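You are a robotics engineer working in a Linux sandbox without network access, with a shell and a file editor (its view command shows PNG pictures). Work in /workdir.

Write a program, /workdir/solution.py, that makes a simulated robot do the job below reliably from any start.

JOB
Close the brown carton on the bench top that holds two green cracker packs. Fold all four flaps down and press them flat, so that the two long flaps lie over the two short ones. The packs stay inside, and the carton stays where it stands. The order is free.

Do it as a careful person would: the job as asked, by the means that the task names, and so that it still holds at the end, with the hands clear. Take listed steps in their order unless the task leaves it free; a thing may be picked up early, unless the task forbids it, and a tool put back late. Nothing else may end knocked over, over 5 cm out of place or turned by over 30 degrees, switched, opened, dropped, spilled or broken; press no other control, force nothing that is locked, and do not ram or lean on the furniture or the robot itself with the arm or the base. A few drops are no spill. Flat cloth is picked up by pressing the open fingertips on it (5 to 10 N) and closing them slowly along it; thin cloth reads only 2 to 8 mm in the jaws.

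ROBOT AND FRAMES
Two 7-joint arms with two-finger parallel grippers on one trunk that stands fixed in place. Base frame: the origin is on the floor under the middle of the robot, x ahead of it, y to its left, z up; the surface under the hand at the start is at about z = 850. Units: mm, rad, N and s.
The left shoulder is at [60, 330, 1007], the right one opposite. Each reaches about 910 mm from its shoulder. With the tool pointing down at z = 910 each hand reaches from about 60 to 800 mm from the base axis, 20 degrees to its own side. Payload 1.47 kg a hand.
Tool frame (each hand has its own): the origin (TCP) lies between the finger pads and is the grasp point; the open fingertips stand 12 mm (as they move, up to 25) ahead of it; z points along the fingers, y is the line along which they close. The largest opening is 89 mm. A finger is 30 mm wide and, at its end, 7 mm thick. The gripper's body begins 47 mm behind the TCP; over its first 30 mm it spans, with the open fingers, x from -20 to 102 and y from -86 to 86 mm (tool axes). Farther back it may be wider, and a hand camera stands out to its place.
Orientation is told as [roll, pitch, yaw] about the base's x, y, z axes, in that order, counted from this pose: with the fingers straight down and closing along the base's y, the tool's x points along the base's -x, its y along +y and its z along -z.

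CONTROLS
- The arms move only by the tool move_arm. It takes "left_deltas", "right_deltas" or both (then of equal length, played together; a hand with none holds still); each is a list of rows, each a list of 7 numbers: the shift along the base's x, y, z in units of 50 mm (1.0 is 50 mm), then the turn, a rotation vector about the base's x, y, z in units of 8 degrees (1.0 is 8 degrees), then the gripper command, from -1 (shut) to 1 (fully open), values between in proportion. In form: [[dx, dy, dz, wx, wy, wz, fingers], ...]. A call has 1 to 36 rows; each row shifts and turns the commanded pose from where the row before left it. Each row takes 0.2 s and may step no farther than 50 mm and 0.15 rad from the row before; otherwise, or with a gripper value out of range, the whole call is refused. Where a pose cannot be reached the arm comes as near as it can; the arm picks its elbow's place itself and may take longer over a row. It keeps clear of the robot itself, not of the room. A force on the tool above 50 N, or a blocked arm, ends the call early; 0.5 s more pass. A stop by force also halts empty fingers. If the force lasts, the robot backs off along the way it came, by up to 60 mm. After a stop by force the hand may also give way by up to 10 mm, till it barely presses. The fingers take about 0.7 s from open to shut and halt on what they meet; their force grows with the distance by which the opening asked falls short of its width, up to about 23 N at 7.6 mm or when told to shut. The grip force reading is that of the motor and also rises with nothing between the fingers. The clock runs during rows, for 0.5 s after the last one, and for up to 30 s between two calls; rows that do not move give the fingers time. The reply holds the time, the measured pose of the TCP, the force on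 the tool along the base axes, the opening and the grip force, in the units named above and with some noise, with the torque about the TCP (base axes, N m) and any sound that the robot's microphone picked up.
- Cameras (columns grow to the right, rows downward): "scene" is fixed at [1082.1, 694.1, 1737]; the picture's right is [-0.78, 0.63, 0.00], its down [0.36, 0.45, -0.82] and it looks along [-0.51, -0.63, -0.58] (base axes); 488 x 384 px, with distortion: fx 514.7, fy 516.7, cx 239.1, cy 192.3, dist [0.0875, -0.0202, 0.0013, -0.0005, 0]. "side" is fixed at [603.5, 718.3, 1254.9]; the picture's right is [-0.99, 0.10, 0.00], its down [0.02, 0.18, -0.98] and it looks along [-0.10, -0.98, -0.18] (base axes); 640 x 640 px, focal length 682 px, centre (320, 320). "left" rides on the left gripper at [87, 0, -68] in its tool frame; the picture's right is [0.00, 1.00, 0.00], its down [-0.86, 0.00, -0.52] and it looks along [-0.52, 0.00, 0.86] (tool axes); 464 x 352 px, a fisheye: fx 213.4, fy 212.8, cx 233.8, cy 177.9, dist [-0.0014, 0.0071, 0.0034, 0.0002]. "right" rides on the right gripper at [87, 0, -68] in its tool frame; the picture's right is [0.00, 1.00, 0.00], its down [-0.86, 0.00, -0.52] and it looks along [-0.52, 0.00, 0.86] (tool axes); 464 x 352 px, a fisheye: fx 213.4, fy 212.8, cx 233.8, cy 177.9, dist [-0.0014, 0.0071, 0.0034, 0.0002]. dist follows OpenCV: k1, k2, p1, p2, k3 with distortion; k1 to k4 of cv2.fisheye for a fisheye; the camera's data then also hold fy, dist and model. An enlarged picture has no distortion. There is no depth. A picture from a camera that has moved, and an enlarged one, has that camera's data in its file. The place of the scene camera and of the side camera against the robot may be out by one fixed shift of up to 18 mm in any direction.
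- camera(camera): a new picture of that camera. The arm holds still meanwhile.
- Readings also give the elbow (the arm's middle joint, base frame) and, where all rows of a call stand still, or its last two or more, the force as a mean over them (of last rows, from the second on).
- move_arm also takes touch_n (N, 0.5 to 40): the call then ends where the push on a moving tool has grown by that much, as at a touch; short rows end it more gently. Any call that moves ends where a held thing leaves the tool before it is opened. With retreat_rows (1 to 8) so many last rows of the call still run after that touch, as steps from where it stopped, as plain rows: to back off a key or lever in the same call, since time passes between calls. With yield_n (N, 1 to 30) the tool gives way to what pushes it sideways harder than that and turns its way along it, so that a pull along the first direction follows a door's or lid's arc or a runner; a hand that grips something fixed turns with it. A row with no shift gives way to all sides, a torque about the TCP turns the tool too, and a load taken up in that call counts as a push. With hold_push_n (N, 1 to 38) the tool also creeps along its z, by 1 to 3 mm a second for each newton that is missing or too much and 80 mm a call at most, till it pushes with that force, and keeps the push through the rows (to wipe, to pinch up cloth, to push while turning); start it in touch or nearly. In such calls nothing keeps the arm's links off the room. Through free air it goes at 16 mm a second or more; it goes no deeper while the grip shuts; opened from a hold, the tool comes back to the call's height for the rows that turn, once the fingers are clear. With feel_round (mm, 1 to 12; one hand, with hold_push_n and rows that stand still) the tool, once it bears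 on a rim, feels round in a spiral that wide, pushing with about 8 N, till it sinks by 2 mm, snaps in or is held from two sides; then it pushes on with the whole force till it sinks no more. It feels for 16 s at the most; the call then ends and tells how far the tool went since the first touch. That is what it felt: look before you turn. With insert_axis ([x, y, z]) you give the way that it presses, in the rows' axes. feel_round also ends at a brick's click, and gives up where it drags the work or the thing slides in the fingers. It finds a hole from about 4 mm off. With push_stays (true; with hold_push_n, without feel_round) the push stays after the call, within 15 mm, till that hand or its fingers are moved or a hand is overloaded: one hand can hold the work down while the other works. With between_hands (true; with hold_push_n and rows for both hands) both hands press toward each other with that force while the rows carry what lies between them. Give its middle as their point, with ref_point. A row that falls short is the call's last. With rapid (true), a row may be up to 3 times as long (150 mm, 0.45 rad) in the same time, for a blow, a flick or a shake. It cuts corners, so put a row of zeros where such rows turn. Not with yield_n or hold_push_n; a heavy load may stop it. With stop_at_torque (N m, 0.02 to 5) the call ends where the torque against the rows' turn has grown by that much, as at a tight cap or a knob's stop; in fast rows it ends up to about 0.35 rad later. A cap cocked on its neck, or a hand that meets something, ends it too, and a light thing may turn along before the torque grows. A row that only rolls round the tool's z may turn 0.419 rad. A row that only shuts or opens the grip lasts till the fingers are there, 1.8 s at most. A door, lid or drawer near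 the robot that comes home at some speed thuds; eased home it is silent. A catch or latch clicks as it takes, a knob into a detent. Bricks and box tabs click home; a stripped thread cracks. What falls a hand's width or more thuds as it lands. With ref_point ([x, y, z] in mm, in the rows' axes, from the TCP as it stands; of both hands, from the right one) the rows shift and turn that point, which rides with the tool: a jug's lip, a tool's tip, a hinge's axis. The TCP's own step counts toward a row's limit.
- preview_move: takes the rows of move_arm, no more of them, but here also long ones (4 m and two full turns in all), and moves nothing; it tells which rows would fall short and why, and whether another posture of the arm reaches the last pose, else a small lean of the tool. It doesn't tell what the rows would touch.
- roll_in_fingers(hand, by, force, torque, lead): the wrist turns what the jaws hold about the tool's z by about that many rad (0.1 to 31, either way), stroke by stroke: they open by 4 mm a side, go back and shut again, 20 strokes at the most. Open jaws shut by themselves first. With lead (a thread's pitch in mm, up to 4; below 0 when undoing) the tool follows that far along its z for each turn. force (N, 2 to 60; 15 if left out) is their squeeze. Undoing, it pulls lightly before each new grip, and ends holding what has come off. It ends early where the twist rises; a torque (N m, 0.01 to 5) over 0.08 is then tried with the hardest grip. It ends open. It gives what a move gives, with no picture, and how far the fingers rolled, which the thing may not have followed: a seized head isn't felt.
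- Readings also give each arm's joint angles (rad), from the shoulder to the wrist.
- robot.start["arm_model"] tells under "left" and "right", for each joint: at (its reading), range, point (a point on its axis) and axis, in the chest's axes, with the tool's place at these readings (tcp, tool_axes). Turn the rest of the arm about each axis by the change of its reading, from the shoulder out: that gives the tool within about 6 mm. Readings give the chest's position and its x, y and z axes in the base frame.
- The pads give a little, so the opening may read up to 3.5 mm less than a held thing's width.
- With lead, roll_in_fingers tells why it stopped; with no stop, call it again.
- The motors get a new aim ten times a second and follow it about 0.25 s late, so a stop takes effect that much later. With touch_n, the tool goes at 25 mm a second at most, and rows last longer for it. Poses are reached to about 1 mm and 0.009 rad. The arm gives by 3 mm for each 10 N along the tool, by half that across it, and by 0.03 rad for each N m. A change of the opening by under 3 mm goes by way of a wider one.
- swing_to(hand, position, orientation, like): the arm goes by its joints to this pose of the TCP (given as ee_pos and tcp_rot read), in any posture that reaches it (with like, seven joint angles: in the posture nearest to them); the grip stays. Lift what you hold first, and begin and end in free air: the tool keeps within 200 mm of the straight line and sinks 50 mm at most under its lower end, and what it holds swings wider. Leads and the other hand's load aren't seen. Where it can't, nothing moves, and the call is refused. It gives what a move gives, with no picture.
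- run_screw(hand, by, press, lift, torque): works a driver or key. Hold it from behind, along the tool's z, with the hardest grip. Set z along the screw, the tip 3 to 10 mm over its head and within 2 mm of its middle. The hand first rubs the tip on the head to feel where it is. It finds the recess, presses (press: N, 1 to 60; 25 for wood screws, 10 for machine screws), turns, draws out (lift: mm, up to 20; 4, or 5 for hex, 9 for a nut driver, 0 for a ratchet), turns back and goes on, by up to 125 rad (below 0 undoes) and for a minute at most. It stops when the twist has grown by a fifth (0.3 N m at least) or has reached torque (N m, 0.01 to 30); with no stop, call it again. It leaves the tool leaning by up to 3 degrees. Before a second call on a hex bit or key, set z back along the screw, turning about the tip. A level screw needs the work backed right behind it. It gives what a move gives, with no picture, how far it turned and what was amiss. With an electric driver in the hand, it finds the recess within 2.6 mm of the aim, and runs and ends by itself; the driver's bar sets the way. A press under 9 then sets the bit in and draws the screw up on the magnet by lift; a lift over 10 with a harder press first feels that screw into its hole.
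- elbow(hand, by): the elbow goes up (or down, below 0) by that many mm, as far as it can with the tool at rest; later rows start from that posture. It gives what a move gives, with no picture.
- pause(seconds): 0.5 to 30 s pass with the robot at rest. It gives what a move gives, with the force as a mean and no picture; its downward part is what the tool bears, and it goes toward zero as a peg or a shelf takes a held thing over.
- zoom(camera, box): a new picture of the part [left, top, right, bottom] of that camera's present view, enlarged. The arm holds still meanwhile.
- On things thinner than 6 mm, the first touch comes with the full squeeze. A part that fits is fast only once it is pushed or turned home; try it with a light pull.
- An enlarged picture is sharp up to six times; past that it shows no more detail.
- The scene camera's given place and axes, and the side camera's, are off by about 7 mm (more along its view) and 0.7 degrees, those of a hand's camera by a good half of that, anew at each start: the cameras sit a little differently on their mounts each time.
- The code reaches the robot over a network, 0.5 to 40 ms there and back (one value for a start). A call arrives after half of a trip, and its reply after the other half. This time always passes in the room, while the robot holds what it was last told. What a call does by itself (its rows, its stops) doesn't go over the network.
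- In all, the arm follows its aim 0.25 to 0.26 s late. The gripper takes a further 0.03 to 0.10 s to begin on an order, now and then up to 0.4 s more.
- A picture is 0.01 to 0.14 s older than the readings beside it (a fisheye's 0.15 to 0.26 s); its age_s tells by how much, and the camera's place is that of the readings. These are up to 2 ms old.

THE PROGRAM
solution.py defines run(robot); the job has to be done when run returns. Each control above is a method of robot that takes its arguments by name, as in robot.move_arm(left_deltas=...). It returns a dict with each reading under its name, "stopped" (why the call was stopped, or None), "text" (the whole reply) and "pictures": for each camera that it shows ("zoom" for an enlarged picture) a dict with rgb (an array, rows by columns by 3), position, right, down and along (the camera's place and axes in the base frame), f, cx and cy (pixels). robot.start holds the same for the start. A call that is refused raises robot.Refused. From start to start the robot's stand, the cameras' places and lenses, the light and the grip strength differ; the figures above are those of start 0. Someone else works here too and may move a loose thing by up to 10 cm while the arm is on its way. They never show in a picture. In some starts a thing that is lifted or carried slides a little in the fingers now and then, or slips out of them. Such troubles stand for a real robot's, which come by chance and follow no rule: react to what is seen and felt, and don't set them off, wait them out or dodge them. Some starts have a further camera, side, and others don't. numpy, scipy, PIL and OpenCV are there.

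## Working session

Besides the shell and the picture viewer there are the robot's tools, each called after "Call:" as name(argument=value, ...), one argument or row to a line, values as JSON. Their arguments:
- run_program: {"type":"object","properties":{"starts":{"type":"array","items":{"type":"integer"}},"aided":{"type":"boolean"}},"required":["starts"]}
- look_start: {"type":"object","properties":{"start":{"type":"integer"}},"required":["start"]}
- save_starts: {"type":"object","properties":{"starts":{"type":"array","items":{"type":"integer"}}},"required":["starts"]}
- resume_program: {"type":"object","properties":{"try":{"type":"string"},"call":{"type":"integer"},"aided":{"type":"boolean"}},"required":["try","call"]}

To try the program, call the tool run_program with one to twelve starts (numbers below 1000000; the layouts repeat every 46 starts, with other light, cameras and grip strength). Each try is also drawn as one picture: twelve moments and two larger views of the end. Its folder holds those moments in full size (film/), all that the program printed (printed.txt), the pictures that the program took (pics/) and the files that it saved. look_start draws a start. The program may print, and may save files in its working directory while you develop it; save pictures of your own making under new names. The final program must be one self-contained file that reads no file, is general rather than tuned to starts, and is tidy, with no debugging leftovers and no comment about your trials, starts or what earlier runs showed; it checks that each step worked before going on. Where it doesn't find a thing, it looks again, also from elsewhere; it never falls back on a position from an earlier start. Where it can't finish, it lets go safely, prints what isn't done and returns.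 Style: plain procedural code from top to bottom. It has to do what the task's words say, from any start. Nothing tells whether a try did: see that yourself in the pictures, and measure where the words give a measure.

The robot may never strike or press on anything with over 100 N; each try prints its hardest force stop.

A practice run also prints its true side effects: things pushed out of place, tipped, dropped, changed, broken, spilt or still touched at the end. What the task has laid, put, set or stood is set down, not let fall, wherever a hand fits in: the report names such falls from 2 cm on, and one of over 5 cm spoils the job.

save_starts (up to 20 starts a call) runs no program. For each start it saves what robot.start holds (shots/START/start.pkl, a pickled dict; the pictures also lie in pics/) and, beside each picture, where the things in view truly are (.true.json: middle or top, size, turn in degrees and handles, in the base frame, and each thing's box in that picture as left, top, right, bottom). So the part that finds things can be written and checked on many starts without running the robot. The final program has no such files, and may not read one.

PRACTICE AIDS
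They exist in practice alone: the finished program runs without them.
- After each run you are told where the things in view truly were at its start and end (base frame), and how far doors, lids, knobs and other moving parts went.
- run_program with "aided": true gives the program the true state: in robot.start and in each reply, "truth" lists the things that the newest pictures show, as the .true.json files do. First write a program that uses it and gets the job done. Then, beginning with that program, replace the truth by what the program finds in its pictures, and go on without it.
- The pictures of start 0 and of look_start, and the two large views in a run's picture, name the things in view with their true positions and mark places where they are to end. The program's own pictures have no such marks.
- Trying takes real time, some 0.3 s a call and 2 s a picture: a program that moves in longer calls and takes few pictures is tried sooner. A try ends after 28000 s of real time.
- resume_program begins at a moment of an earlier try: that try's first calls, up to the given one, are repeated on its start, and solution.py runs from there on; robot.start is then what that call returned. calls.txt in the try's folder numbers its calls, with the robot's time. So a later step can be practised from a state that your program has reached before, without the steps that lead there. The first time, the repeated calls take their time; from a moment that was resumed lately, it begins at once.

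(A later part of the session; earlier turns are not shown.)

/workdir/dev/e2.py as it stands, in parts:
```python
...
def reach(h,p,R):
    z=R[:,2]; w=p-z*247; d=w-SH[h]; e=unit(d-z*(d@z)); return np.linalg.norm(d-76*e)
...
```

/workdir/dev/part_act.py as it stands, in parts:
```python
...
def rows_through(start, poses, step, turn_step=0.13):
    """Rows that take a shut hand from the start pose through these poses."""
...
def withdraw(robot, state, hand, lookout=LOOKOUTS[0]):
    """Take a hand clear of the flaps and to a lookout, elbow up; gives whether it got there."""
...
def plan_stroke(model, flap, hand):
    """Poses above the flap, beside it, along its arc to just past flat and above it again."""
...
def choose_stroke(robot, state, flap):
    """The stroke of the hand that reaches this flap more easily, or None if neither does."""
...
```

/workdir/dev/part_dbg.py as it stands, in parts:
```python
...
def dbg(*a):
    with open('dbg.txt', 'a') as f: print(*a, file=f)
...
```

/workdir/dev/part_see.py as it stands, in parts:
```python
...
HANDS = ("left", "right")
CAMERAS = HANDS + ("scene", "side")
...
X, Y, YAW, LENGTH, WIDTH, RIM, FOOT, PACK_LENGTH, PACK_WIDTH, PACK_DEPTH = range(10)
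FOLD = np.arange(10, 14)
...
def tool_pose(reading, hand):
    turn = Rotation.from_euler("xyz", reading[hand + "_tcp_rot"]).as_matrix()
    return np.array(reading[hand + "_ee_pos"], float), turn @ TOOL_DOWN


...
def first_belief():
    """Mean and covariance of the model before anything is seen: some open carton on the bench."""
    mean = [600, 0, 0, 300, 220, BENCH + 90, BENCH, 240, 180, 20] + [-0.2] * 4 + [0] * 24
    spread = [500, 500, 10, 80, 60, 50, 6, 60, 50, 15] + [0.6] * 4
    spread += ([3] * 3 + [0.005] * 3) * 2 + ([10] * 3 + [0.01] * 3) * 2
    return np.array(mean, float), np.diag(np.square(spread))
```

```bash
cd /workdir; cat dev/part_act.py; cat dev/part_dbg.py
```

```text
def loosened(belief, flap=None):
    """The belief after some time: the carton may have been moved, and this flap swung."""
    loose = np.r_[X, Y, YAW, FOLD]
    spread = [60, 60, 0.3] + [1.0 if other == flap else 0.15 for other in range(4)]
    covariance = belief[1].copy()
    covariance[loose, :] = covariance[:, loose] = 0
    covariance[loose, loose] = np.square(spread)
    return belief[0], covariance


def with_felt_rim(belief, rim):
    """The belief corrected by the height of the rim as the fingers felt it."""
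    mean, covariance = belief
    gain = covariance[:, RIM] / (covariance[RIM, RIM] + 2.0 ** 2)
    return mean + gain * (rim - mean[RIM]), covariance - np.outer(gain, covariance[RIM])


def agrees(model, views):
    """Whether enough of the views show the carton where the model has it."""
    errors = [error for error in (misfit(model, view) for view in views) if error is not None]
    return len(errors) >= 2 and np.mean(errors) < 0.05 and max(errors) < 0.12


def find_carton(views):
    """A first belief about an open carton with green packs in it, or None."""
    belief = first_belief()
    guesses = np.tile(belief[0], (6, 1))
    guesses[:, [X, Y]] = likely_place(views)
    guesses[:, YAW] = np.arange(6) * np.pi / 6
    model, covariance = fit(guesses, views, belief)
    drawn = seen = 0.0
    for view in views:
        rays, shares, _ = view[BLURS[1]]
        packs = render(model[None], view, rays, BLURS[1])[0, :, 1]
        drawn, seen = drawn + packs.sum(), seen + packs @ shares[:, 1]
    holds_packs = drawn > 20 and seen > 0.6 * drawn
    return (model, covariance) if holds_packs and agrees(model, views) else None


def follow_carton(views, belief):
    """The belief brought up to date with new views, or None."""
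    model, covariance = fit([belief[0]], views, belief)
    if not agrees(model, views):
        guesses = np.tile(belief[0], (8, 1))
        guesses[:5, [X, Y]] += [[0, 0], [70, 0], [-70, 0], [0, 70], [0, -70]]
        guesses[5:, [X, Y]] = likely_place(views)
        guesses[5:, YAW] += [-0.4, 0, 0.4]
        model, covariance = fit(guesses, views, belief)
    return (model, covariance) if agrees(model, views) else None


def shift_between(before, after):
    """How far the carton's corners have moved from one model to the other."""
    swing = abs(after[YAW] - before[YAW]) * np.hypot(after[LENGTH], after[WIDTH]) / 2
    return np.linalg.norm((after - before)[[X, Y]]) + swing


# ---------------------------------------------------------------- moving and looking

def rows_through(start, poses, step, turn_step=0.13):
    """Rows that take a shut hand from the start pose through these poses."""
    rows = []
    for (origin, was), (target, turn) in zip([start] + poses, poses):
        shift, swing = target - origin, Rotation.from_matrix(turn @ was.T).as_rotvec()
        count = int(np.ceil(max(np.linalg.norm(shift) / step, np.linalg.norm(swing) / turn_step, 1)))
        rows += [np.r_[shift / count / 50, swing / count / np.radians(8), -1].tolist()] * count
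    return rows


def is_at(state, hand, pose):
    tcp, turn = tool_pose(state["reading"], hand)
    return np.linalg.norm(tcp - pose[0]) < 12 and np.allclose(turn, pose[1], atol=0.1)


def move(robot, state, hand, poses, step=40.0, **guard):
    """Move a hand through these poses; gives whether it arrived without being stopped."""
    rows = rows_through(tool_pose(state["reading"], hand), poses, step)
    for first in range(0, len(rows), 36):
        state["reading"] = robot.move_arm(**{hand + "_deltas": rows[first:first + 36]}, **guard)
        if state["reading"]["stopped"]:
            return False
    return is_at(state, hand, poses[-1])


def clear_height(model):
    """Height of the fingertips at which they pass over all flaps."""
    return model[RIM] + model[WIDTH] / 2 + HEADROOM


def withdraw(robot, state, hand, lookout=LOOKOUTS[0]):
    """Take a hand clear of the flaps and to a lookout, elbow up; gives whether it got there."""
    tcp, turn = tool_pose(state["reading"], hand)
    rise = clear_height((state["belief"] or first_belief())[0]) + TIP - tcp[2]
    way_up = [(tcp + turn[:, 2] * rise / turn[2, 2], turn)]
    if rise > 15 and not any(move(robot, state, hand, way_up, step=25) for _ in range(2)):
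        return False

    x, y, z, yaw = lookout
    side = 1 if hand == "left" else -1
    place = np.array([x, side * y, z], float)
    pose = place, Rotation.from_euler("z", side * yaw).as_matrix() @ TOOL_DOWN
    wound = abs(state["reading"][hand + "_joint angles"][6] - POSTURE[6]) > 2
    if not wound and not is_at(state, hand, pose):
        move(robot, state, hand, [pose])
    if wound or abs(state["reading"][hand + "_joint angles"][2] - POSTURE[2]) > 0.4:
        try:
            state["reading"] = robot.swing_to(hand=hand, position=place.tolist(),
                                              orientation=[0, 0, side * yaw], like=POSTURE)
        except robot.Refused:
            move(robot, state, hand, [pose])
    return is_at(state, hand, pose)


def look(robot, state, flap=None, names=CAMERAS[:3]):
    """Update the belief from where the hands are; gives whether the carton was seen."""
    state["reading"] = robot.pause(seconds=0.5)
    views = [make_view(name, robot.camera(camera=name)["pictures"][name], state["reading"]) for name in names]
    if state["belief"] is None:
        belief = find_carton(views)
    else:
        belief = follow_carton(views, loosened(state["belief"], flap))
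    state["belief"] = belief or state["belief"]
    return belief is not None


def search(robot, state, flap=None):
    """Look with all cameras from one lookout after another; gives whether the carton was seen."""
    for lookout in LOOKOUTS:
        for hand in HANDS:
            withdraw(robot, state, hand, lookout)
        if look(robot, state, flap, state["cameras"]):
            return True
    return False


# ---------------------------------------------------------------- folding

def upright_tool(model, hand):
    """Fingers down and square to the carton, turned so that the wrist is well within its range."""
    offset = model[[X, Y]] - SHOULDER[hand][:2]
    easy = np.arctan2(offset[1], offset[0]) + (1.1 if hand == "left" else -1.1)
    yaw = easy + (model[YAW] - easy + np.pi / 4) % (np.pi / 2) - np.pi / 4
    return Rotation.from_euler("z", yaw).as_matrix() @ TOOL_DOWN


def reach_for(model, flap, hand, tip):
    """A pose for the fingertips at this point over a flap, and how much the arm stretches for it.

    To gain reach the hand leans along the hinge and slides toward the hinge's nearer end, but it
    keeps to the middle where it dips between the long flaps. A stretch above 1 is out of reach.
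    """
    middle, _, half = hinge(model, flap)
    away = unit(half) * np.sign(half @ (middle - SHOULDER[hand]))
    slide = np.linalg.norm(half) - 45
    if flap < 2:
        slide *= np.clip((tip[2] - middle[2]) / (model[WIDTH] / 2 - OVERLAP), 0, 1)
    upright = upright_tool(model, hand)
    for stretch in np.arange(0, 1.03, 0.02):
        turn = Rotation.from_rotvec(np.cross(away, UP) * stretch * 0.85).as_matrix() @ upright
        tcp = tip - away * stretch * slide - TIP * turn[:, 2]
        arm = tcp - WRIST * turn[:, 2] - SHOULDER[hand]
        if np.linalg.norm(arm - WRIST_OFFSET * unit(arm - turn[:, 2] * (arm @ turn[:, 2]))) < ARM:
            break
    return (tcp, turn), stretch


def plan_stroke(model, flap, hand):
    """Poses above the flap, beside it, along its arc to just past flat and above it again."""
    middle, inward, _ = hinge(model, flap)
    length = model[WIDTH] / 2
    finger = 15.0 if abs(upright_tool(model, hand)[:, 0] @ inward) > 0.7 else 7.0
    arc = []
    for fold in np.linspace(min(model[FOLD[flap]], 1.2), FLAT, 16):
        lever = length if fold < 0 else length - OVERLAP
        across = lever * np.sin(fold) - finger - CARD / 2 * np.cos(fold)
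        height = lever * np.cos(fold) + (CARD / 2 * np.sin(fold) if fold >= 0 else -OVERLAP)
        arc.append(middle + across * inward + height * UP)
    beside = arc[0] - STANDOFF * inward + STANDOFF * max(np.sin(model[FOLD[flap]]), 0) * UP
    top = clear_height(model)
    lift = [np.r_[arc[-1][:2], z] for z in np.linspace(arc[-1][2], top, 5)[1:]]
    tips = [np.r_[beside[:2], top], beside] + arc + [arc[-1] - 28 * UP] + lift
    poses, stretches = zip(*[reach_for(model, flap, hand, tip) for tip in tips])
    effort = 400 * max(stretches) + np.linalg.norm(beside - SHOULDER[hand])
    return {"hand": hand, "above": poses[0], "beside": poses[1], "arc": list(poses[2:-4]),
            "lift": list(poses[-4:]), "flat": arc[-1][2], "effort": effort}


def choose_stroke(robot, state, flap):
    """The stroke of the hand that reaches this flap more easily, or None if neither does."""
    plans = [plan_stroke(state["belief"][0], flap, hand) for hand in HANDS]
    for plan in sorted(plans, key=lambda plan: plan["effort"]):
        poses = [plan["above"], plan["beside"]] + plan["arc"] + plan["lift"]
        rows = rows_through(tool_pose(state["reading"], plan["hand"]), poses, 1000, np.pi)
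        if "every row is in reach" in robot.preview_move(**{plan["hand"] + "_deltas": rows})["text"]:
            return plan
    return None


def still_in_place(robot, state, flap):
    """Look again: is the carton, with this flap, where the stroke was planned for?"""
    before = state["belief"][0]
    if not look(robot, state):
        return False
    after = state["belief"][0]
    return shift_between(before, after) < 18 and abs(after - before)[FOLD[flap]] < 0.2


def fingertips(state, hand):
    tcp, turn = tool_pose(state["reading"], hand)
    return tcp + TIP * turn[:, 2]


def is_flat(state, flap):
    return state["belief"][0][FOLD[flap]] > FLAT - FLAT_WITHIN


def stroke(robot, state, flap):
    """Go behind a flap, sweep it down, press it and look at it; gives what went wrong, or None."""
    plan = choose_stroke(robot, state, flap)
    if plan is None:
        return "it is out of reach"
    hand = plan["hand"]
    if not withdraw(robot, state, HANDS[1 - HANDS.index(hand)]):
        return "the other hand did not get out of the way"
    if not move(robot, state, hand, [plan["above"]]):
        return "the hand did not get above it"
    if not still_in_place(robot, state, flap):
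        return "the carton was not where it had been"

    plan = plan_stroke(state["belief"][0], flap, hand)
    if not move(robot, state, hand, [plan["above"], plan["beside"]], touch_n=TOUCH):
        return "the fingers met something on the way down"
    if not still_in_place(robot, state, flap):
        return "the carton was not where it had been"

    model, covariance = state["belief"]
    plan = plan_stroke(model, flap, hand)
    if move(robot, state, hand, plan["arc"], touch_n=TOUCH):
        return "the fingers did not feel it come to its stop"
    felt = fingertips(state, hand)[2]
    if abs(felt - plan["flat"]) > min(8 + 5 * np.sqrt(covariance[RIM, RIM]), 25):
        return "the fingers were not stopped at the height of the rim"

    state["reading"] = robot.move_arm(**{hand + "_deltas": [[0, 0, 0, 0, 0, 0, -1]] * 10}, hold_push_n=PRESS)
    if state["reading"][hand + "_wrist_force"][2] < PRESS / 2 or fingertips(state, hand)[2] < felt - 8:
        return "it gave way under the press"
    if not move(robot, state, hand, plan["lift"], step=25):
        return "the hand did not get clear of it"
    if not (look(robot, state, flap) or search(robot, state, flap)):
        return "the carton was not to be seen"
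    if not is_flat(state, flap):
        return "it did not stay down"
    state["belief"] = with_felt_rim(state["belief"], model[RIM] + felt - plan["flat"])
    return None


def distance_to(state, flap):
    return np.linalg.norm(hinge(state["belief"][0], flap)[0][:2])


def flap_name(state, flap):
    near = distance_to(state, flap) < distance_to(state, flap ^ 1)
    return f"{'near' if near else 'far'} {'short' if flap < 2 else 'long'} flap"


def fold_flap(robot, state, flap):
    """Fold one flap, starting over from a new look after any trouble; gives whether it is flat."""
    for _ in range(ATTEMPTS):
        trouble = stroke(robot, state, flap)
        if trouble is None:
            return True
        print(f"The {flap_name(state, flap)} is not done yet: {trouble}.")
        if not search(robot, state, flap):
            print("The carton is not to be seen.")
            return False
    return False


def close_carton(robot, state):
    """Do the job; gives what is not done, or None."""
    pictures = robot.start["pictures"]
    state["belief"] = find_carton([make_view(name, pictures[name], robot.start) for name in state["cameras"]])
    if state["belief"] is None and not search(robot, state):
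        return "no open carton with green packs was found, so no flap is folded"
    for hand in HANDS:
        withdraw(robot, state, hand)

    pending = sorted(range(4), key=lambda flap: (flap >= 2, distance_to(state, flap)))
    for _ in range(3):
        while pending and fold_flap(robot, state, pending[0]):
            pending.pop(0)
        if pending:
            break
        if not search(robot, state):
            return "the flaps were folded, but the carton was not to be seen for the last check"
        pending = [flap for flap in (2, 3) if not is_flat(state, flap)]
        if not pending:
            return None
    return "not pressed flat: " + ", ".join(flap_name(state, flap) for flap in pending)


def run(robot):
    cameras = [name for name in CAMERAS if name in robot.start["pictures"]]
    state = {"reading": robot.start, "belief": None, "cameras": cameras}
    try:
        undone = close_carton(robot, state)
    except robot.Refused as refusal:
        undone = f"the robot refused a call ({refusal})"
    clear = [withdraw(robot, state, hand) for hand in HANDS]
    if not all(clear):
        print("A hand did not get back to its rest.")
    print(f"Not done: {undone}." if undone else "The carton is closed, with the long flaps flat over the short ones.")


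# ---- development wrapper
import pickle, time
np.set_printoptions(linewidth=200, suppress=True)
LOG = []
def dbg(*a):
    with open('dbg.txt', 'a') as f: print(*a, file=f)
def _truth(r):
    T = {t['name']: t for t in r.get('truth', [])}
    try: return {n: T['spare carton ' + n + ' flap'] for n in ('left', 'right', 'front', 'back')}
    except KeyError: return None
def _compare(m, T):
    P = {n: np.array(T[n]['pivot']) for n in T}
    c = (P['left'] + P['right']) / 2; d = P['left'] - P['right']; out = []
    for n in P:
        k = np.argmin([np.linalg.norm(hinge(m, k)[0] - P[n]) for k in range(4)]); out.append(np.degrees(m[FOLD[k]]) + T[n]['now'])
    return 'true', c[:2], [T[n]['now'] for n in T], 'err', np.r_[m[X] - c[0], m[Y] - c[1], (np.degrees(m[YAW] - np.arctan2(d[1], d[0])) + 90) % 180 - 90, m[LENGTH] - 326, m[WIDTH] - 246, m[RIM] - 922, out].round(1)
_make_view = make_view
def make_view(name, picture, reading):
    LOG.append(('pic', name, picture, {k: v for k, v in reading.items() if k != 'pictures'}))
    return _make_view(name, picture, reading)
_agrees = agrees
LAST = {}
def agrees(model, views):
    LAST['mf'] = [None if e is None else round(float(e), 3) for e in (misfit(model, v) for v in views)]
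    return _agrees(model, views)
_look = look
def look(robot, state, flap=None, names=CAMERAS[:3]):
    before = state['belief']; t = time.process_time()
    ok = _look(robot, state, flap, names)
    LOG.append(('look', flap, len(names), before, ok))
    m = state['belief'][0] if state['belief'] else None; T = _truth(state['reading'])
    if m is not None:
        dbg('look', state['reading']['time'], ok, LAST['mf'], '%.1fs' % (time.process_time() - t), *(_compare(m, T) if T else (m[[X, Y]].round(), np.degrees(m[YAW]).round(1), m[[LENGTH, WIDTH, RIM]].round(), np.degrees(m[FOLD]).round(1))))
    return ok
_move = move
def move(robot, state, hand, poses, step=40.0, **guard):
    r0 = state['reading']
    ok = _move(robot, state, hand, poses, step, **guard); r = state['reading']
    dbg('  move', hand, ok, r['time'], 'F0', r0[hand + '_wrist_force'], 'tip', fingertips(state, hand).round(), 'lean %.0f' % np.degrees(np.arccos(-tool_pose(r, hand)[1][2, 2])), 'elbow', np.round(r[hand + '_elbow']), 'j', np.round(r[hand + '_joint angles'], 2), (r['stopped'] or '')[:75])
    return ok
_run = run
def run(robot):
    _run(robot)
    if 'truth' in robot.start: pickle.dump(LOG, open('log.pkl', 'wb'))
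```

```bash
cd /workdir; ls runs; cat runs/008_start9/dbg.txt | cut -c1-260
```

```text
004_start0
005_start1
006_start0
007_start10
007_start11
007_start12
007_start13
007_start2
007_start3
007_start4
007_start5
007_start6
007_start7
007_start8
007_start9
008_start4
008_start9
  move right True 11.3 F0 [-0.8, 0.3, 0.1] tip [ 340. -190. 1214.] lean 0 elbow [  43. -410. 1291.] j [ 1.1  -0.44 -0.4   1.61 -0.18  1.93 -1.97] 
  move right True 13.0 F0 [-0.6, -0.2, 0.6] tip [ 503. -189. 1101.] lean 1 elbow [ 107. -319. 1299.] j [ 0.97 -0.02 -0.65  1.6  -0.02  1.57 -2.04] 
look 14.0 True [0.0, 0.004, 0.019] 1.7s true [648.5 -44. ] [7.0, 5.0, 35.2, 4.0] err [-1.   2.1 -0.3 -1.8 -7.3 10.6  1.4 -0.1 -3.2 -2. ]
  move right True 19.7 F0 [0.5, 0.4, -0.3] tip [ 502. -187. 1020.] lean 0 elbow [ 101. -329. 1300.] j [ 0.96 -0.07 -0.63  1.88 -0.04  1.32 -2.02] 
look 20.7 True [0.0, 0.008, 0.021] 1.8s true [648.5 -44. ] [7.0, 5.0, 35.2, 4.0] err [-1.3  1.6 -0.2 -2.3 -7.7 11.4  0.7  0.7 -3.6 -1.8]
  move right False 30.7 F0 [0.4, 0.1, 0.1] tip [590. -99. 923.] lean 0 elbow [ 188. -220. 1251.] j [ 0.9   0.44 -0.6   1.59  0.26  1.19 -2.11] stopped in row 17 (right hand): the force on the tool changed by as much as
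  move right True 35.5 F0 [-3.5, -1.6, 7.4] tip [ 589.  -99. 1098.] lean 1 elbow [ 205. -230. 1247.] j [ 0.76  0.48 -0.56  1.01  0.23  1.71 -2.06] 
look 36.6 True [0.001, 0.004, 0.026] 2.1s true [648.5 -44. ] [7.0, -90.0, 35.4, 4.0] err [ 1.5  1.4 -0.3 -3.1 -7.  10.6  0.5 -1.8 -1.2 -1.4]
  move right True 40.9 F0 [-0.9, 0.4, 0.1] tip [ 340. -189. 1214.] lean 0 elbow [  40. -408. 1294.] j [ 1.09 -0.44 -0.39  1.61 -0.18  1.92 -1.97] 
  move left True 43.8 F0 [0.0, -0.2, -1.1] tip [ 772.  145. 1098.] lean 31 elbow [ 261.  290. 1218.] j [ 0.23  0.6  -0.14  0.97  0.44  1.16 -2.32] 
look 44.8 True [0.001, 0.005, 0.053] 1.6s true [648.5 -44. ] [7.0, -90.0, 35.4, 4.0] err [ 1.7 -0.  -0.  -1.1 -5.5  2.9 -0.1 -1.8 -1.  -0.6]
  move left True 50.4 F0 [0.1, -0.1, -0.2] tip [ 779.  137. 1015.] lean 24 elbow [ 284.  278. 1197.] j [ 0.27  0.7  -0.15  0.98  0.37  1.13 -2.28] 
look 51.4 True [0.004, 0.005, 0.071] 1.8s true [648.5 -44. ] [7.0, -90.0, 35.4, 4.0] err [ 1.6  0.6  0.  -0.9 -5.   2.7  0.  -2.1 -0.5 -0.6]
  move left False 61.7 F0 [-0.2, -0.4, -0.4] tip [710.  18. 924.] lean 11 elbow [ 281.  212. 1176.] j [ 0.53  0.8  -0.2   0.99  0.23  1.18 -2.02] stopped in row 17 (left hand): the force on the tool changed by as much as 
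  move left True 66.3 F0 [-3.1, 1.3, 8.9] tip [ 689.   40. 1088.] lean 20 elbow [ 233.  248. 1233.] j [ 0.48  0.53 -0.16  1.01  0.23  1.28 -2.03] 
look 67.3 True [0.007, 0.011, 0.039] 2.1s true [649.5 -44.5] [-90.0, -90.0, 35.6, 4.1] err [-0.7  0.8  0.1 -1.8 -3.8  2.2  0.5 -0.2  1.1 -0.9]
  move left True 71.9 F0 [0.2, 0.2, 0.5] tip [ 340.  190. 1214.] lean 0 elbow [  15.  372. 1298.] j [ 0.64 -0.39 -0.11  1.61 -0.04  1.91 -2.13] 
look 72.9 True [0.006, 0.011, 0.03, 0.01] 1.6s true [649.5 -44.5] [-90.0, -90.0, 35.6, 4.1] err [ 0.4  1.3  0.2 -2.1 -3.6  1.6 -0.2 -2.   0.6 -0.9]
  move right True 77.6 F0 [-0.7, -0.4, -0.9] tip [ 477.  111. 1096.] lean 5 elbow [ 166. -185. 1244.] j [ 1.02  0.48 -0.33  1.    0.15  1.61 -1.62] 
look 78.6 True [0.0, 0.008, 0.034] 1.4s true [649.5 -44.5] [-90.0, -90.0, 35.6, 4.1] err [ 1.5  1.1  0.1 -2.4 -3.4  1.6 -0.8 -0.9  0.9 -0.4]
  move right True 85.5 F0 [0.3, -0.1, 0.4] tip [487. 122. 997.] lean 0 elbow [ 177. -171. 1229.] j [ 1.04  0.56 -0.35  1.15  0.18  1.46 -1.63] 
look 86.5 True [None, 0.001, 0.033] 1.3s true [649.5 -44.5] [-90.0, -90.0, 35.6, 4.1] err [ 1.3  1.5 -0.  -2.4 -3.4  1.6 -2.  -0.6 -0.5 -0.6]
  move right False 98.5 F0 [-0.1, -0.6, 0.0] tip [618. -11. 928.] lean 0 elbow [ 233. -194. 1206.] j [ 0.76  0.67 -0.38  1.18  0.24  1.34 -1.96] stopped in row 17 (right hand): the force on the tool changed by as much as
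  move right True 103.2 F0 [-2.4, -1.2, 8.7] tip [ 606.  -25. 1089.] lean 8 elbow [ 211. -229. 1240.] j [ 0.7   0.5  -0.34  1.    0.21  1.54 -1.94] 
look 104.2 True [0.01, 0.009, 0.047] 5.8s true [649.5 -44. ] [-90.0, -90.0, -90.0, 4.1] err [ 2.   0.1 -0.1 -2.6 -3.1  1.4 -0.2 -0.7 -1.2  0.3]
  move right True 111.8 F0 [0.1, 0.3, 0.7] tip [ 734. -203. 1095.] lean 22 elbow [ 249. -287. 1230.] j [ 0.31  0.55 -0.37  0.99  0.48  1.36 -2.38] 
look 112.8 True [0.008, 0.011, 0.011] 2.3s true [649.5 -44. ] [-90.0, -90.0, -90.0, 4.1] err [ 1.1  1.1 -0.3 -2.7 -3.   0.9  0.4 -1.6 -0.2 -1.6]
  move right True 119.0 F0 [-0.7, -0.3, -0.4] tip [ 747. -195. 1018.] lean 17 elbow [ 273. -274. 1211.] j [ 0.34  0.65 -0.36  1.01  0.42  1.3  -2.36] 
look 120.0 True [0.008, 0.007, 0.016] 2.0s true [649.5 -44. ] [-90.0, -90.0, -90.0, 4.1] err [ 1.2  1.1 -0.3 -3.  -2.7  1.3 -0.2 -1.7 -0.9 -2.1]
  move right False 130.3 F0 [-0.7, 0.5, -0.3] tip [680. -77. 928.] lean 1 elbow [ 272. -209. 1181.] j [ 0.59  0.79 -0.38  0.98  0.28  1.4  -2.08] stopped in row 17 (right hand): the force on the tool changed by as much as
  move right True 135.0 F0 [-1.4, -0.2, 8.3] tip [ 661.  -97. 1089.] lean 12 elbow [ 223. -250. 1246.] j [ 0.56  0.49 -0.36  1.04  0.28  1.45 -2.11] 
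look 136.0 True [0.019, 0.002, 0.02] 1.9s true [649.5 -44. ] [-90.0, -90.0, -90.0, -90.0] err [ 3.1 -0.5 -0.1 -3.  -2.5  1.2  0.1 -0.7  0.6  0.5]
  move right True 140.2 F0 [0.1, 0.3, 0.5] tip [ 341. -189. 1215.] lean 0 elbow [  22. -386. 1296.] j [ 0.8  -0.4  -0.22  1.61 -0.09  1.91 -2.07] 
look 141.2 True [0.009, 0.007, 0.024, 0.028] 2.2s true [649.5 -44. ] [-90.0, -90.0, -90.0, -90.0] err [ 2.   0.4 -0.1 -3.  -2.6  1.1  0.5  0.5  1.8  1.8]
```

```bash
cd /workdir; cat runs/008_start4/dbg.txt | cut -c1-200 | tail -22; cat runs/008_start9/calls.txt | cut -c1-200 | sed -n 25,60p; cat runs/008_start4/printed.txt; ls runs/008_start4
```

```text
look 54.5 True [0.006, 0.005, None] 1.8s true [648.5  26.5] [7.0, -90.0, 35.4, 4.0] err [ 0.8 -0.6  0.2 -1.  -5.2 -1.8  0.1 -2.2 -0.4 -0.8]
  move left False 64.8 F0 [-0.2, 0.6, 0.0] tip [711.  86. 924.] lean 6 elbow [ 281.  228. 1177.] j [ 0.48  0.8  -0.26  0.98  0.24  1.3  -2.1 ] stopped in row 17 (left hand): the force on the tool chan
  move left True 69.4 F0 [-4.2, 0.9, 8.1] tip [ 692.  105. 1086.] lean 16 elbow [ 238.  261. 1233.] j [ 0.42  0.53 -0.22  1.    0.26  1.39 -2.13] 
look 70.4 True [0.009, 0.014, 0.011] 2.1s true [649.5  26.5] [-90.0, -90.0, 35.6, 4.1] err [-1.8  0.1  0.1 -2.1 -4.  -2.2  0.6 -0.1  2.1 -1.3]
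  move left True 74.4 F0 [0.4, 0.0, -0.1] tip [ 489.  182. 1089.] lean 0 elbow [  92.  326. 1303.] j [ 0.54 -0.08 -0.19  1.71 -0.02  1.51 -2.01] 
look 75.5 True [0.004, 0.014, 0.008] 1.3s true [649.5  26.5] [-90.0, -90.0, 35.6, 4.1] err [ 0.2  0.3  0.1 -2.7 -3.9 -1.5  0.7 -0.7 -1.4 -0.5]
  move left True 81.6 F0 [-0.6, -0.7, -0.8] tip [492. 187. 993.] lean 0 elbow [  89.  322. 1303.] j [ 0.52 -0.08 -0.19  1.98 -0.02  1.24 -2.02] 
look 82.7 True [0.004, 0.012, 0.008] 1.4s true [649.5  26.5] [-90.0, -90.0, 35.6, 4.1] err [-2.6  1.4 -0.1 -3.  -3.8 -1.4  0.3 -0.5 -0.1 -1.8]
  move left False 94.5 F0 [-0.6, -0.5, 0.0] tip [619.  55. 928.] lean 0 elbow [ 230.  229. 1230.] j [ 0.59  0.55 -0.19  1.33  0.1   1.26 -1.95] stopped in row 17 (left hand): the force on the tool cha
  move left True 99.3 F0 [-2.3, 1.4, 9.7] tip [ 591.   27. 1089.] lean 17 elbow [ 200.  208. 1238.] j [ 0.78  0.51 -0.22  0.99 -0.2   1.61 -1.77] 
look 100.4 True [0.005, 0.005, 0.034] 2.7s true [649.5  26.5] [-90.0, -90.0, -90.0, 4.1] err [-1.6  0.6  0.1 -3.  -3.8 -1.2 -0.1 -2.3 -2.3 -0.7]
  move left True 106.0 F0 [-0.7, -0.2, 0.2] tip [ 341.  188. 1213.] lean 0 elbow [  23.  385. 1297.] j [ 0.82 -0.39 -0.23  1.61 -0.09  1.91 -2.06] 
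look 107.0 True [0.001, 0.019, 0.021, 0.016] 2.0s true [649.5  26.5] [-90.0, -90.0, -90.0, 4.1] err [-0.8  0.8  0.2 -3.1 -3.8 -1.  -0.2 -2.7 -0.3 -1. ]
  move right True 112.7 F0 [0.2, -0.4, -0.2] tip [ 733. -133. 1093.] lean 24 elbow [ 248. -250. 1221.] j [ 0.55  0.61 -0.62  0.98  0.62  1.34 -2.34] 
look 113.7 True [0.004, 0.009, 0.012] 1.9s true [649.5  26.5] [-90.0, -90.0, -90.0, 4.1] err [ 0.2  2.6 -0.1 -3.2 -3.6 -1.  -0.2 -3.5  0.2 -2. ]
  move right True 120.3 F0 [-0.7, 0.6, -0.6] tip [ 741. -126. 1014.] lean 17 elbow [ 269. -239. 1199.] j [ 0.54  0.72 -0.58  0.98  0.58  1.31 -2.32] 
look 121.4 True [0.005, 0.01, 0.013] 1.8s true [649.5  26.5] [-90.0, -90.0, -90.0, 4.1] err [ 0.1  2.  -0.2 -3.3 -3.  -0.9 -0.2 -2.7 -1.  -2.1]
  move right False 131.5 F0 [0.9, 0.4, 0.4] tip [674. -13. 928.] lean 5 elbow [ 259. -179. 1170.] j [ 0.76  0.85 -0.58  0.96  0.47  1.36 -2.07] stopped in row 17 (right hand): the force on the tool ch
  move right True 136.2 F0 [-2.3, -1.1, 8.7] tip [ 654.  -32. 1085.] lean 15 elbow [ 215. -214. 1233.] j [ 0.81  0.56 -0.63  1.04  0.45  1.4  -2.09] 
look 137.2 True [0.015, 0.006, 0.033] 2.7s true [649.5  26.5] [-90.0, -90.0, -90.0, -90.0] err [ 2.2  0.6  0.1 -3.3 -3.  -0.9  0.6 -0.9  1.1  0.8]
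  move right True 142.5 F0 [0.3, 0.3, 0.1] tip [ 341. -186. 1217.] lean 0 elbow [  47. -411. 1292.] j [ 1.14 -0.43 -0.42  1.59 -0.18  1.93 -1.96] 
look 145.0 True [0.003, 0.009, 0.041, 0.026] 2.7s true [649.5  26.5] [-90.0, -90.0, -90.0, -90.0] err [-0.2  1.   0.1 -3.3 -3.1 -0.7  1.3  0.3  2.3  2.5]
25 44.8 s camera
26 44.9 s camera
27 44.9 s camera
28 50.4 s move_arm
29 51.4 s pause
30 51.4 s camera
31 51.5 s camera
32 51.5 s camera
33 61.7 s move_arm
34 64.2 s move_arm
35 66.3 s move_arm
36 67.3 s pause
37 67.3 s camera
38 67.3 s camera
39 67.4 s camera
40 69.4 s preview_move
41 69.4 s preview_move
42 71.9 s move_arm
43 72.9 s pause
44 73.0 s camera
45 73.0 s camera
46 73.0 s camera
47 73.1 s camera
48 74.6 s preview_move
49 77.6 s move_arm
50 78.6 s pause
51 78.6 s camera
52 78.7 s camera
53 78.7 s camera
54 85.5 s move_arm
55 86.5 s pause
56 86.5 s camera
57 86.5 s camera
58 86.6 s camera
59 98.5 s move_arm
60 101.0 s move_arm
The far long flap is not done yet: it is out of reach.
The carton is closed, with the long flaps flat over the short ones.
calls.txt
dbg.txt
film
film.png
log.pkl
pics
printed.txt
solution.py
```

```bash
cd /workdir; cat >> dev/part_dbg.py <<'EOF'
_run2 = run
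class _Spy:
    def __init__(self, robot): self._r = robot
    def __getattr__(self, k): return getattr(self._r, k)
    def preview_move(self, **kw):
        r = self._r.preview_move(**kw)
        if 'every row is in reach' not in r['text']: dbg('  preview', list(kw), r['text'][:600])
        return r
    def swing_to(self, **kw):
        try: r = self._r.swing_to(**kw)
        except self._r.Refused as e:
            dbg('  swing refused', kw['hand'], e); raise
        h = kw['hand']; dbg('  swing', h, r['time'], r[h + '_ee_pos'], np.round(r[h + '_elbow']), r[h + '_joint angles'], r['stopped'])
        return r
def run(robot):
    _run2(_Spy(robot))
EOF
cat dev/part_see.py dev/part_act.py dev/part_dbg.py > solution.py
```

```text
(no output)
```

Call:
run_program(
  starts=[9],
  aided=true,
)

```text
start 9: the program ran to its end; ended at 150 s after 89 calls; force stops 0; side effects: none; picture: runs/009_start9/film.png
truly, at the start (base frame, mm): spare carton left flap middle [769.0, 76.0, 983.0], turned to 7.0 degrees (shut -90.0, open 60.0); spare carton right flap middle [530.0, -162.0, 983.0], turned to 5.0 degrees (shut -90.0, open 60.0); spare carton front flap middle [538.0, 67.0, 977.0], turned to 35.2 degrees (shut -90.0, open 60.0); spare carton back flap middle [738.0, -133.0, 988.0], turned to 4.0 degrees (shut -90.0, open 60.0); cracker pack middle [601.0, -92.0, 881.0], turned -45.0 degrees
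truly, at the end (base frame, mm): spare carton left flap middle [721.0, 27.0, 922.0], turned to -90.0 degrees (shut -90.0, open 60.0); spare carton right flap middle [578.0, -115.0, 922.0], turned to -90.0 degrees (shut -90.0, open 60.0); spare carton front flap middle [606.0, 0.0, 927.0], turned to -90.0 degrees (shut -90.0, open 60.0); spare carton back flap middle [693.0, -87.0, 927.0], turned to -90.0 degrees (shut -90.0, open 60.0); cookie pack middle [394.0, -581.0, 1092.0], turned -138.0 degrees
truly, parts that move: spare carton left flap turns from -90 (shut) to 60 (open) degrees: 7 at the start, -90 to 7 on the way, -90 at the end; spare carton right flap turns from -90 (shut) to 60 (open) degrees: 5 at the start, -90 to 5 on the way, -90 at the end; spare carton front flap turns from -90 (shut) to 60 (open) degrees: 35.2 at the start, -90 to 35.6 on the way, -90 at the end; spare carton back flap turns from -90 (shut) to 60 (open) degrees: 4 at the start, -90 to 4.1 on the way, -90 at the end
The near long flap is not done yet: it is out of reach.
The carton is closed, with the long flaps flat over the short ones.
```

```bash
cd /workdir; grep -A4 -E "preview|swing" runs/009_start9/dbg.txt | cut -c1-700
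```

```text
  swing left 11.9 [340.1, 190.3, 1240.2] [   9.  358. 1297.] [0.483, -0.377, -0.014, 1.604, -0.005, 1.915, -2.169] None
  move right True 13.2 F0 [-0.8, 0.3, 0.1] tip [ 340. -190. 1215.] lean 0 elbow [  43. -410. 1291.] j [ 1.1  -0.44 -0.39  1.61 -0.18  1.93 -1.97] 
  move right True 14.7 F0 [-0.7, -0.1, 0.6] tip [ 503. -190. 1101.] lean 0 elbow [ 106. -320. 1299.] j [ 0.97 -0.03 -0.65  1.61 -0.02  1.56 -2.04] 
look 15.7 True [0.001, 0.003, 0.019] 2.3s true [648.5 -44. ] [7.0, 5.0, 35.2, 4.0] err [-1.1  2.8 -0.3 -1.8 -7.6 11.1  1.6 -0.2 -3.2 -2.5]
  move right True 21.9 F0 [0.9, -0.2, 0.1] tip [ 501. -186. 1021.] lean 0 elbow [  99. -327. 1304.] j [ 0.96 -0.06 -0.63  1.87 -0.03  1.33 -2.01] 
--
  preview ['right_deltas'] right hand would fall short: row 2, 3, 4, 5, 6, 7, 8, 9, 10, 11, 12, 13, 14, 15, 16, 17, 18, 19, 20, 21, 22, 23 (row 2: the arm would meet the other arm; short by 83.0 mm and 0.07 rad; another posture of the arm reaches the last pose)
  preview ['left_deltas'] left hand would fall short: row 22, 23 (row 22: the arm would meet the other arm; short by 48.0 mm and 0.279 rad; no clear posture reaches the last pose from here; it does with the tool turned by [0.087, -0.436, -0.279] rad about the base axes)
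  move left True 75.9 F0 [0.7, 0.2, -0.4] tip [ 341.  190. 1213.] lean 0 elbow [  14.  371. 1298.] j [ 0.63 -0.38 -0.11  1.61 -0.04  1.91 -2.13] 
look 76.9 True [0.005, 0.01, 0.03, 0.01] 2.4s true [649.5 -44.5] [-90.0, -90.0, 35.6, 4.1] err [ 0.4  1.7  0.2 -2.2 -3.7  1.6 -0.1 -2.1  0.6 -1. ]
  move right True 82.4 F0 [-0.7, -0.4, -0.9] tip [ 478.  111. 1095.] lean 5 elbow [ 167. -187. 1245.] j [ 1.02  0.47 -0.34  1.01  0.15  1.6  -1.62] 
look 83.4 True [0.0, 0.007, 0.034] 1.8s true [649.5 -44.5] [-90.0, -90.0, 35.6, 4.1] err [ 1.5  1.3  0.1 -2.4 -3.5  1.6 -0.8 -0.9  0.9 -0.4]
```

View /workdir/runs/009_start9/film.png

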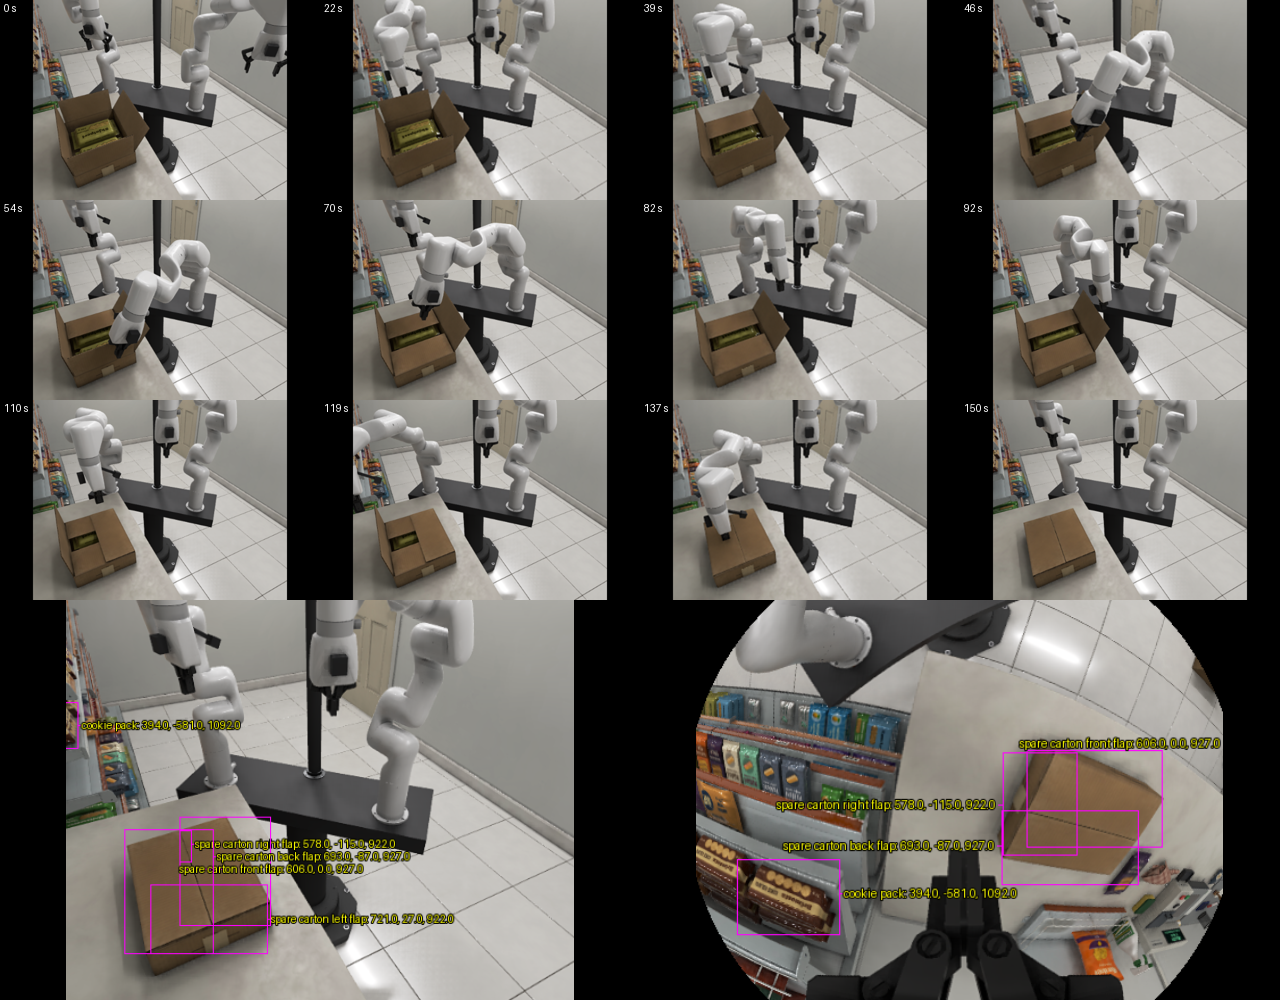

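```bash
cd /workdir; python3 - <<'EOF'
p='dev/part_act.py'
s=open(p).read()
old=s[s.index('def choose_stroke'):s.index('def still_in_place')]
new='''def choose_stroke(robot, state, flap):
    """The stroke of the hand that reaches this flap more easily, with the other one withdrawn."""
    plans = [plan_stroke(state["belief"][0], flap, hand) for hand in HANDS]
    for plan in sorted(plans, key=lambda plan: plan["effort"]):
        hand = plan["hand"]
        if not withdraw(robot, state, HANDS[1 - HANDS.index(hand)]):
            continue
        poses = [plan["above"], plan["beside"]] + plan["arc"] + plan["lift"]
        rows = rows_through(tool_pose(state["reading"], hand), poses, 1000, np.pi)
        if "every row is in reach" in robot.preview_move(**{hand + "_deltas": rows})["text"]:
            return plan
    return None


'''
s=s.replace(old,new)
s=s.replace('''    if not withdraw(robot, state, HANDS[1 - HANDS.index(hand)]):
        return "the other hand did not get out of the way"
''','')
s=s.replace('return "it is out of reach"','return "neither hand has a free way to it"')
open(p,'w').write(s)
EOF
cat > dev/part_reach.py <<'EOF'

def run(robot):
    state = {"reading": robot.start, "belief": None, "cameras": CAMERAS[:3]}
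    for hand in HANDS: withdraw(robot, state, hand)
    f = open('reach.txt', 'w')
    places = [(648,-44),(648,26),(614,-8)] + [(637+r*np.cos(a), -9+r*np.sin(a)) for r in (70, 125) for a in np.arange(8)*np.pi/4]
    for (x, y) in places:
        for yaw in (30, 45, 60):
            m = first_belief()[0]
            m[[X, Y, YAW, LENGTH, WIDTH, RIM]] = x, y, np.radians(yaw), 325, 242, 924
            m[FOLD] = np.radians([-7, -5, -35, -4])
            out = []
            for flap in range(4):
                for hand in HANDS:
                    plan = plan_stroke(m, flap, hand)
                    poses = [plan["above"], plan["beside"]] + plan["arc"] + plan["lift"]
                    rows = rows_through(tool_pose(state["reading"], hand), poses, 1000, np.pi)
                    t = robot.preview_move(**{hand + "_deltas": rows})["text"]
                    print(round(x), round(y), yaw, flap, hand, round(plan['effort']), t[:200].replace('\n', ' '), file=f)
    f.close()
EOF
cat dev/part_see.py dev/part_act.py dev/part_reach.py > solution.py
```

```text
(no output)
```

Call:
run_program(
  starts=[0],
  aided=true,
)

```text
start 0: the program ran to its end; ended at 36 s after 458 calls; force stops 0; side effects: none; picture: runs/010_start0/film.png
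truly, at the start (base frame, mm): spare carton left flap middle [769.0, 76.0, 983.0], turned to 7.0 degrees (shut -90.0, open 60.0); spare carton right flap middle [530.0, -162.0, 983.0], turned to 5.0 degrees (shut -90.0, open 60.0); spare carton front flap middle [538.0, 67.0, 977.0], turned to 35.2 degrees (shut -90.0, open 60.0); spare carton back flap middle [738.0, -133.0, 988.0], turned to 4.0 degrees (shut -90.0, open 60.0)
truly, at the end (base frame, mm): spare carton left flap middle [769.0, 76.0, 983.0], turned to 7.0 degrees (shut -90.0, open 60.0); spare carton right flap middle [530.0, -162.0, 983.0], turned to 5.0 degrees (shut -90.0, open 60.0); spare carton front flap middle [538.0, 67.0, 977.0], turned to 35.2 degrees (shut -90.0, open 60.0); spare carton back flap middle [738.0, -133.0, 988.0], turned to 4.0 degrees (shut -90.0, open 60.0); cookie pack middle [394.0, -581.0, 1092.0], turned -138.0 degrees
truly, parts that move: spare carton left flap turns from -90 (shut) to 60 (open) degrees: 7 at the start, 7 to 7 on the way, 7 at the end; spare carton right flap turns from -90 (shut) to 60 (open) degrees: 5 at the start, 5 to 5 on the way, 5 at the end; spare carton front flap turns from -90 (shut) to 60 (open) degrees: 35.2 at the start, 35.2 to 35.2 on the way, 35.2 at the end; spare carton back flap turns from -90 (shut) to 60 (open) degrees: 4 at the start, 4 to 4 on the way, 4 at the end
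```

```bash
cd /workdir; python3 - <<'EOF'
import collections
R=collections.OrderedDict()
for l in open('runs/010_start0/reach.txt'):
    p=l.split(None,6); R.setdefault(tuple(p[:3]),{})[(int(p[3]),p[4])]=(int(p[5]),p[6].strip())
for k,v in R.items():
    s=''
    bad=[]
    for f in range(4):
        ok=[h[0].upper() for h in ('left','right') if 'every row' in v[f,h][1]]
        best=min(('left','right'),key=lambda h:v[f,h][0])[0].upper()
        s+=' %-2s(%s)'%(''.join(ok),best)
        if not ok: bad.append((f,best,v[f,'left' if best=='L' else 'right'][1][22:150]))
    print(k,s,*bad)
EOF
```

```text
('648', '-44', '30')  L (L) LR(R) LR(L) R (R)
('648', '-44', '45')  L (L) LR(R) R (R) R (R)
('648', '-44', '60')  L (L) R (R) R (R) R (R)
('648', '26', '30')  L (L) L (L) L (L) R (R)
('648', '26', '45')  L (L) LR(R) LR(L) R (R)
('648', '26', '60')  L (L) LR(R) R (R) R (R)
('614', '-8', '30')  L (L) LR(R) L (L) R (R)
('614', '-8', '45')  L (L) LR(R) LR(L) R (R)
('614', '-8', '60')  L (L) LR(R) R (R) R (R)
('707', '-9', '30')    (L) L (L) LR(L) R (R) (0, 'L', 'hort: row 1, 2 (row 1: the arm is stretched; short by 29.0 mm and 0.052 rad; another posture of the arm reaches the last pose)')
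('707', '-9', '45')  L (L) LR(R) R (R) R (R)
('707', '-9', '60')  L (L) LR(R) R (R) R (R)
('686', '40', '30')  L (L) L (L) L (L) R (R)
('686', '40', '45')  L (L) L (L) LR(L) R (R)
('686', '40', '60')  L (L) LR(R) R (R) R (R)
('637', '61', '30')  L (L) LR(L) L (L) R (R)
('637', '61', '45')  L (L) LR(L) L (L) R (R)
('637', '61', '60')  L (L) LR(R)   (R) R (R) (2, 'R', 'short: row 1 (row 1: the arm would meet the other arm; short by 10.0 mm and 0.0 rad; another posture of the arm reaches the last')
('588', '40', '30')  L (L) LR(R) L (L) R (R)
('588', '40', '45')  L (L) LR(R) L (L) R (R)
('588', '40', '60')  L (L) LR(R) L (L) R (R)
('567', '-9', '30')  L (L) R (R) L (L) R (R)
('567', '-9', '45')  L (L) R (R) L (L) R (R)
('567', '-9', '60')  L (L) R (R) L (L) R (R)
('588', '-58', '30')  L (L) R (R) LR(L) R (R)
('588', '-58', '45')  L (L) R (R) R (R) R (R)
('588', '-58', '60')  L (L) R (R) LR(R) R (R)
('637', '-79', '30')  L (L) LR(R) LR(R) R (R)
('637', '-79', '45')  L (L) R (R) R (R) R (R)
('637', '-79', '60')  L (L) R (R) R (R) R (R)
('686', '-58', '30')  L (L) LR(L) LR(R) R (R)
('686', '-58', '45')  L (L) LR(R) R (R) R (R)
('686', '-58', '60')  L (L) R (R) R (R) R (R)
('762', '-9', '30')    (L) L (L) LR(L) R (R) (0, 'L', 'hort: row 1, 2, 3, 4, 5 (row 1: the arm is stretched; short by 115.0 mm and 0.157 rad; another posture of the arm reaches the la')
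('762', '-9', '45')  L (L) LR(L) R (R) R (R)
('762', '-9', '60')  L (L) LR(R) R (R)   (R) (3, 'R', 'short: row 1 (row 1: the arm is stretched; short by 24.0 mm and 0.035 rad; another posture of the arm reaches the last pose)')
('725', '79', '30')    (L) L (L) L (L) R (R) (0, 'L', 'hort: row 1, 2 (row 1: the arm is stretched; short by 67.0 mm and 0.122 rad; another posture of the arm reaches the last pose)')
('725', '79', '45')  L (L) L (L) LR(L) R (R)
('725', '79', '60')  L (L) LR(L) R (L) R (L)
('637', '116', '30')  L (L) L (L) L (L) R (R)
('637', '116', '45')  L (L) L (L) L (L) R (R)
('637', '116', '60')  L (L) LR(L) L (L) R (R)
('549', '79', '30')  L (L) LR(R) L (L) R (R)
('549', '79', '45')  L (L) LR(R) L (L) R (R)
('549', '79', '60')  L (L) LR(R) L (L) R (R)
('512', '-9', '30')  L (L) R (R) L (L) R (R)
('512', '-9', '45')  L (L) R (R) L (L) R (R)
('512', '-9', '60')  L (L) R (R) LR(L) R (R)
('549', '-97', '30')  L (L) R (R) LR(L) R (R)
('549', '-97', '45')  L (L) R (R) R (R) R (R)
('549', '-97', '60')  L (L) R (R) LR(R) R (R)
('637', '-134', '30')  L (R) R (R) R (R) R (R)
('637', '-134', '45')  L (L) R (R) R (R) R (R)
('637', '-134', '60')  LR(L) R (R) R (R) R (R)
('725', '-97', '30')    (L) LR(R) R (R) R (R) (0, 'L', 'hort: row 1, 2 (row 1: the arm is stretched; short by 66.0 mm and 0.105 rad; another posture of the arm reaches the last pose)')
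('725', '-97', '45')  L (L) LR(R) R (R) R (R)
('725', '-97', '60')  L (L) R (R) R (R) R (R)
```

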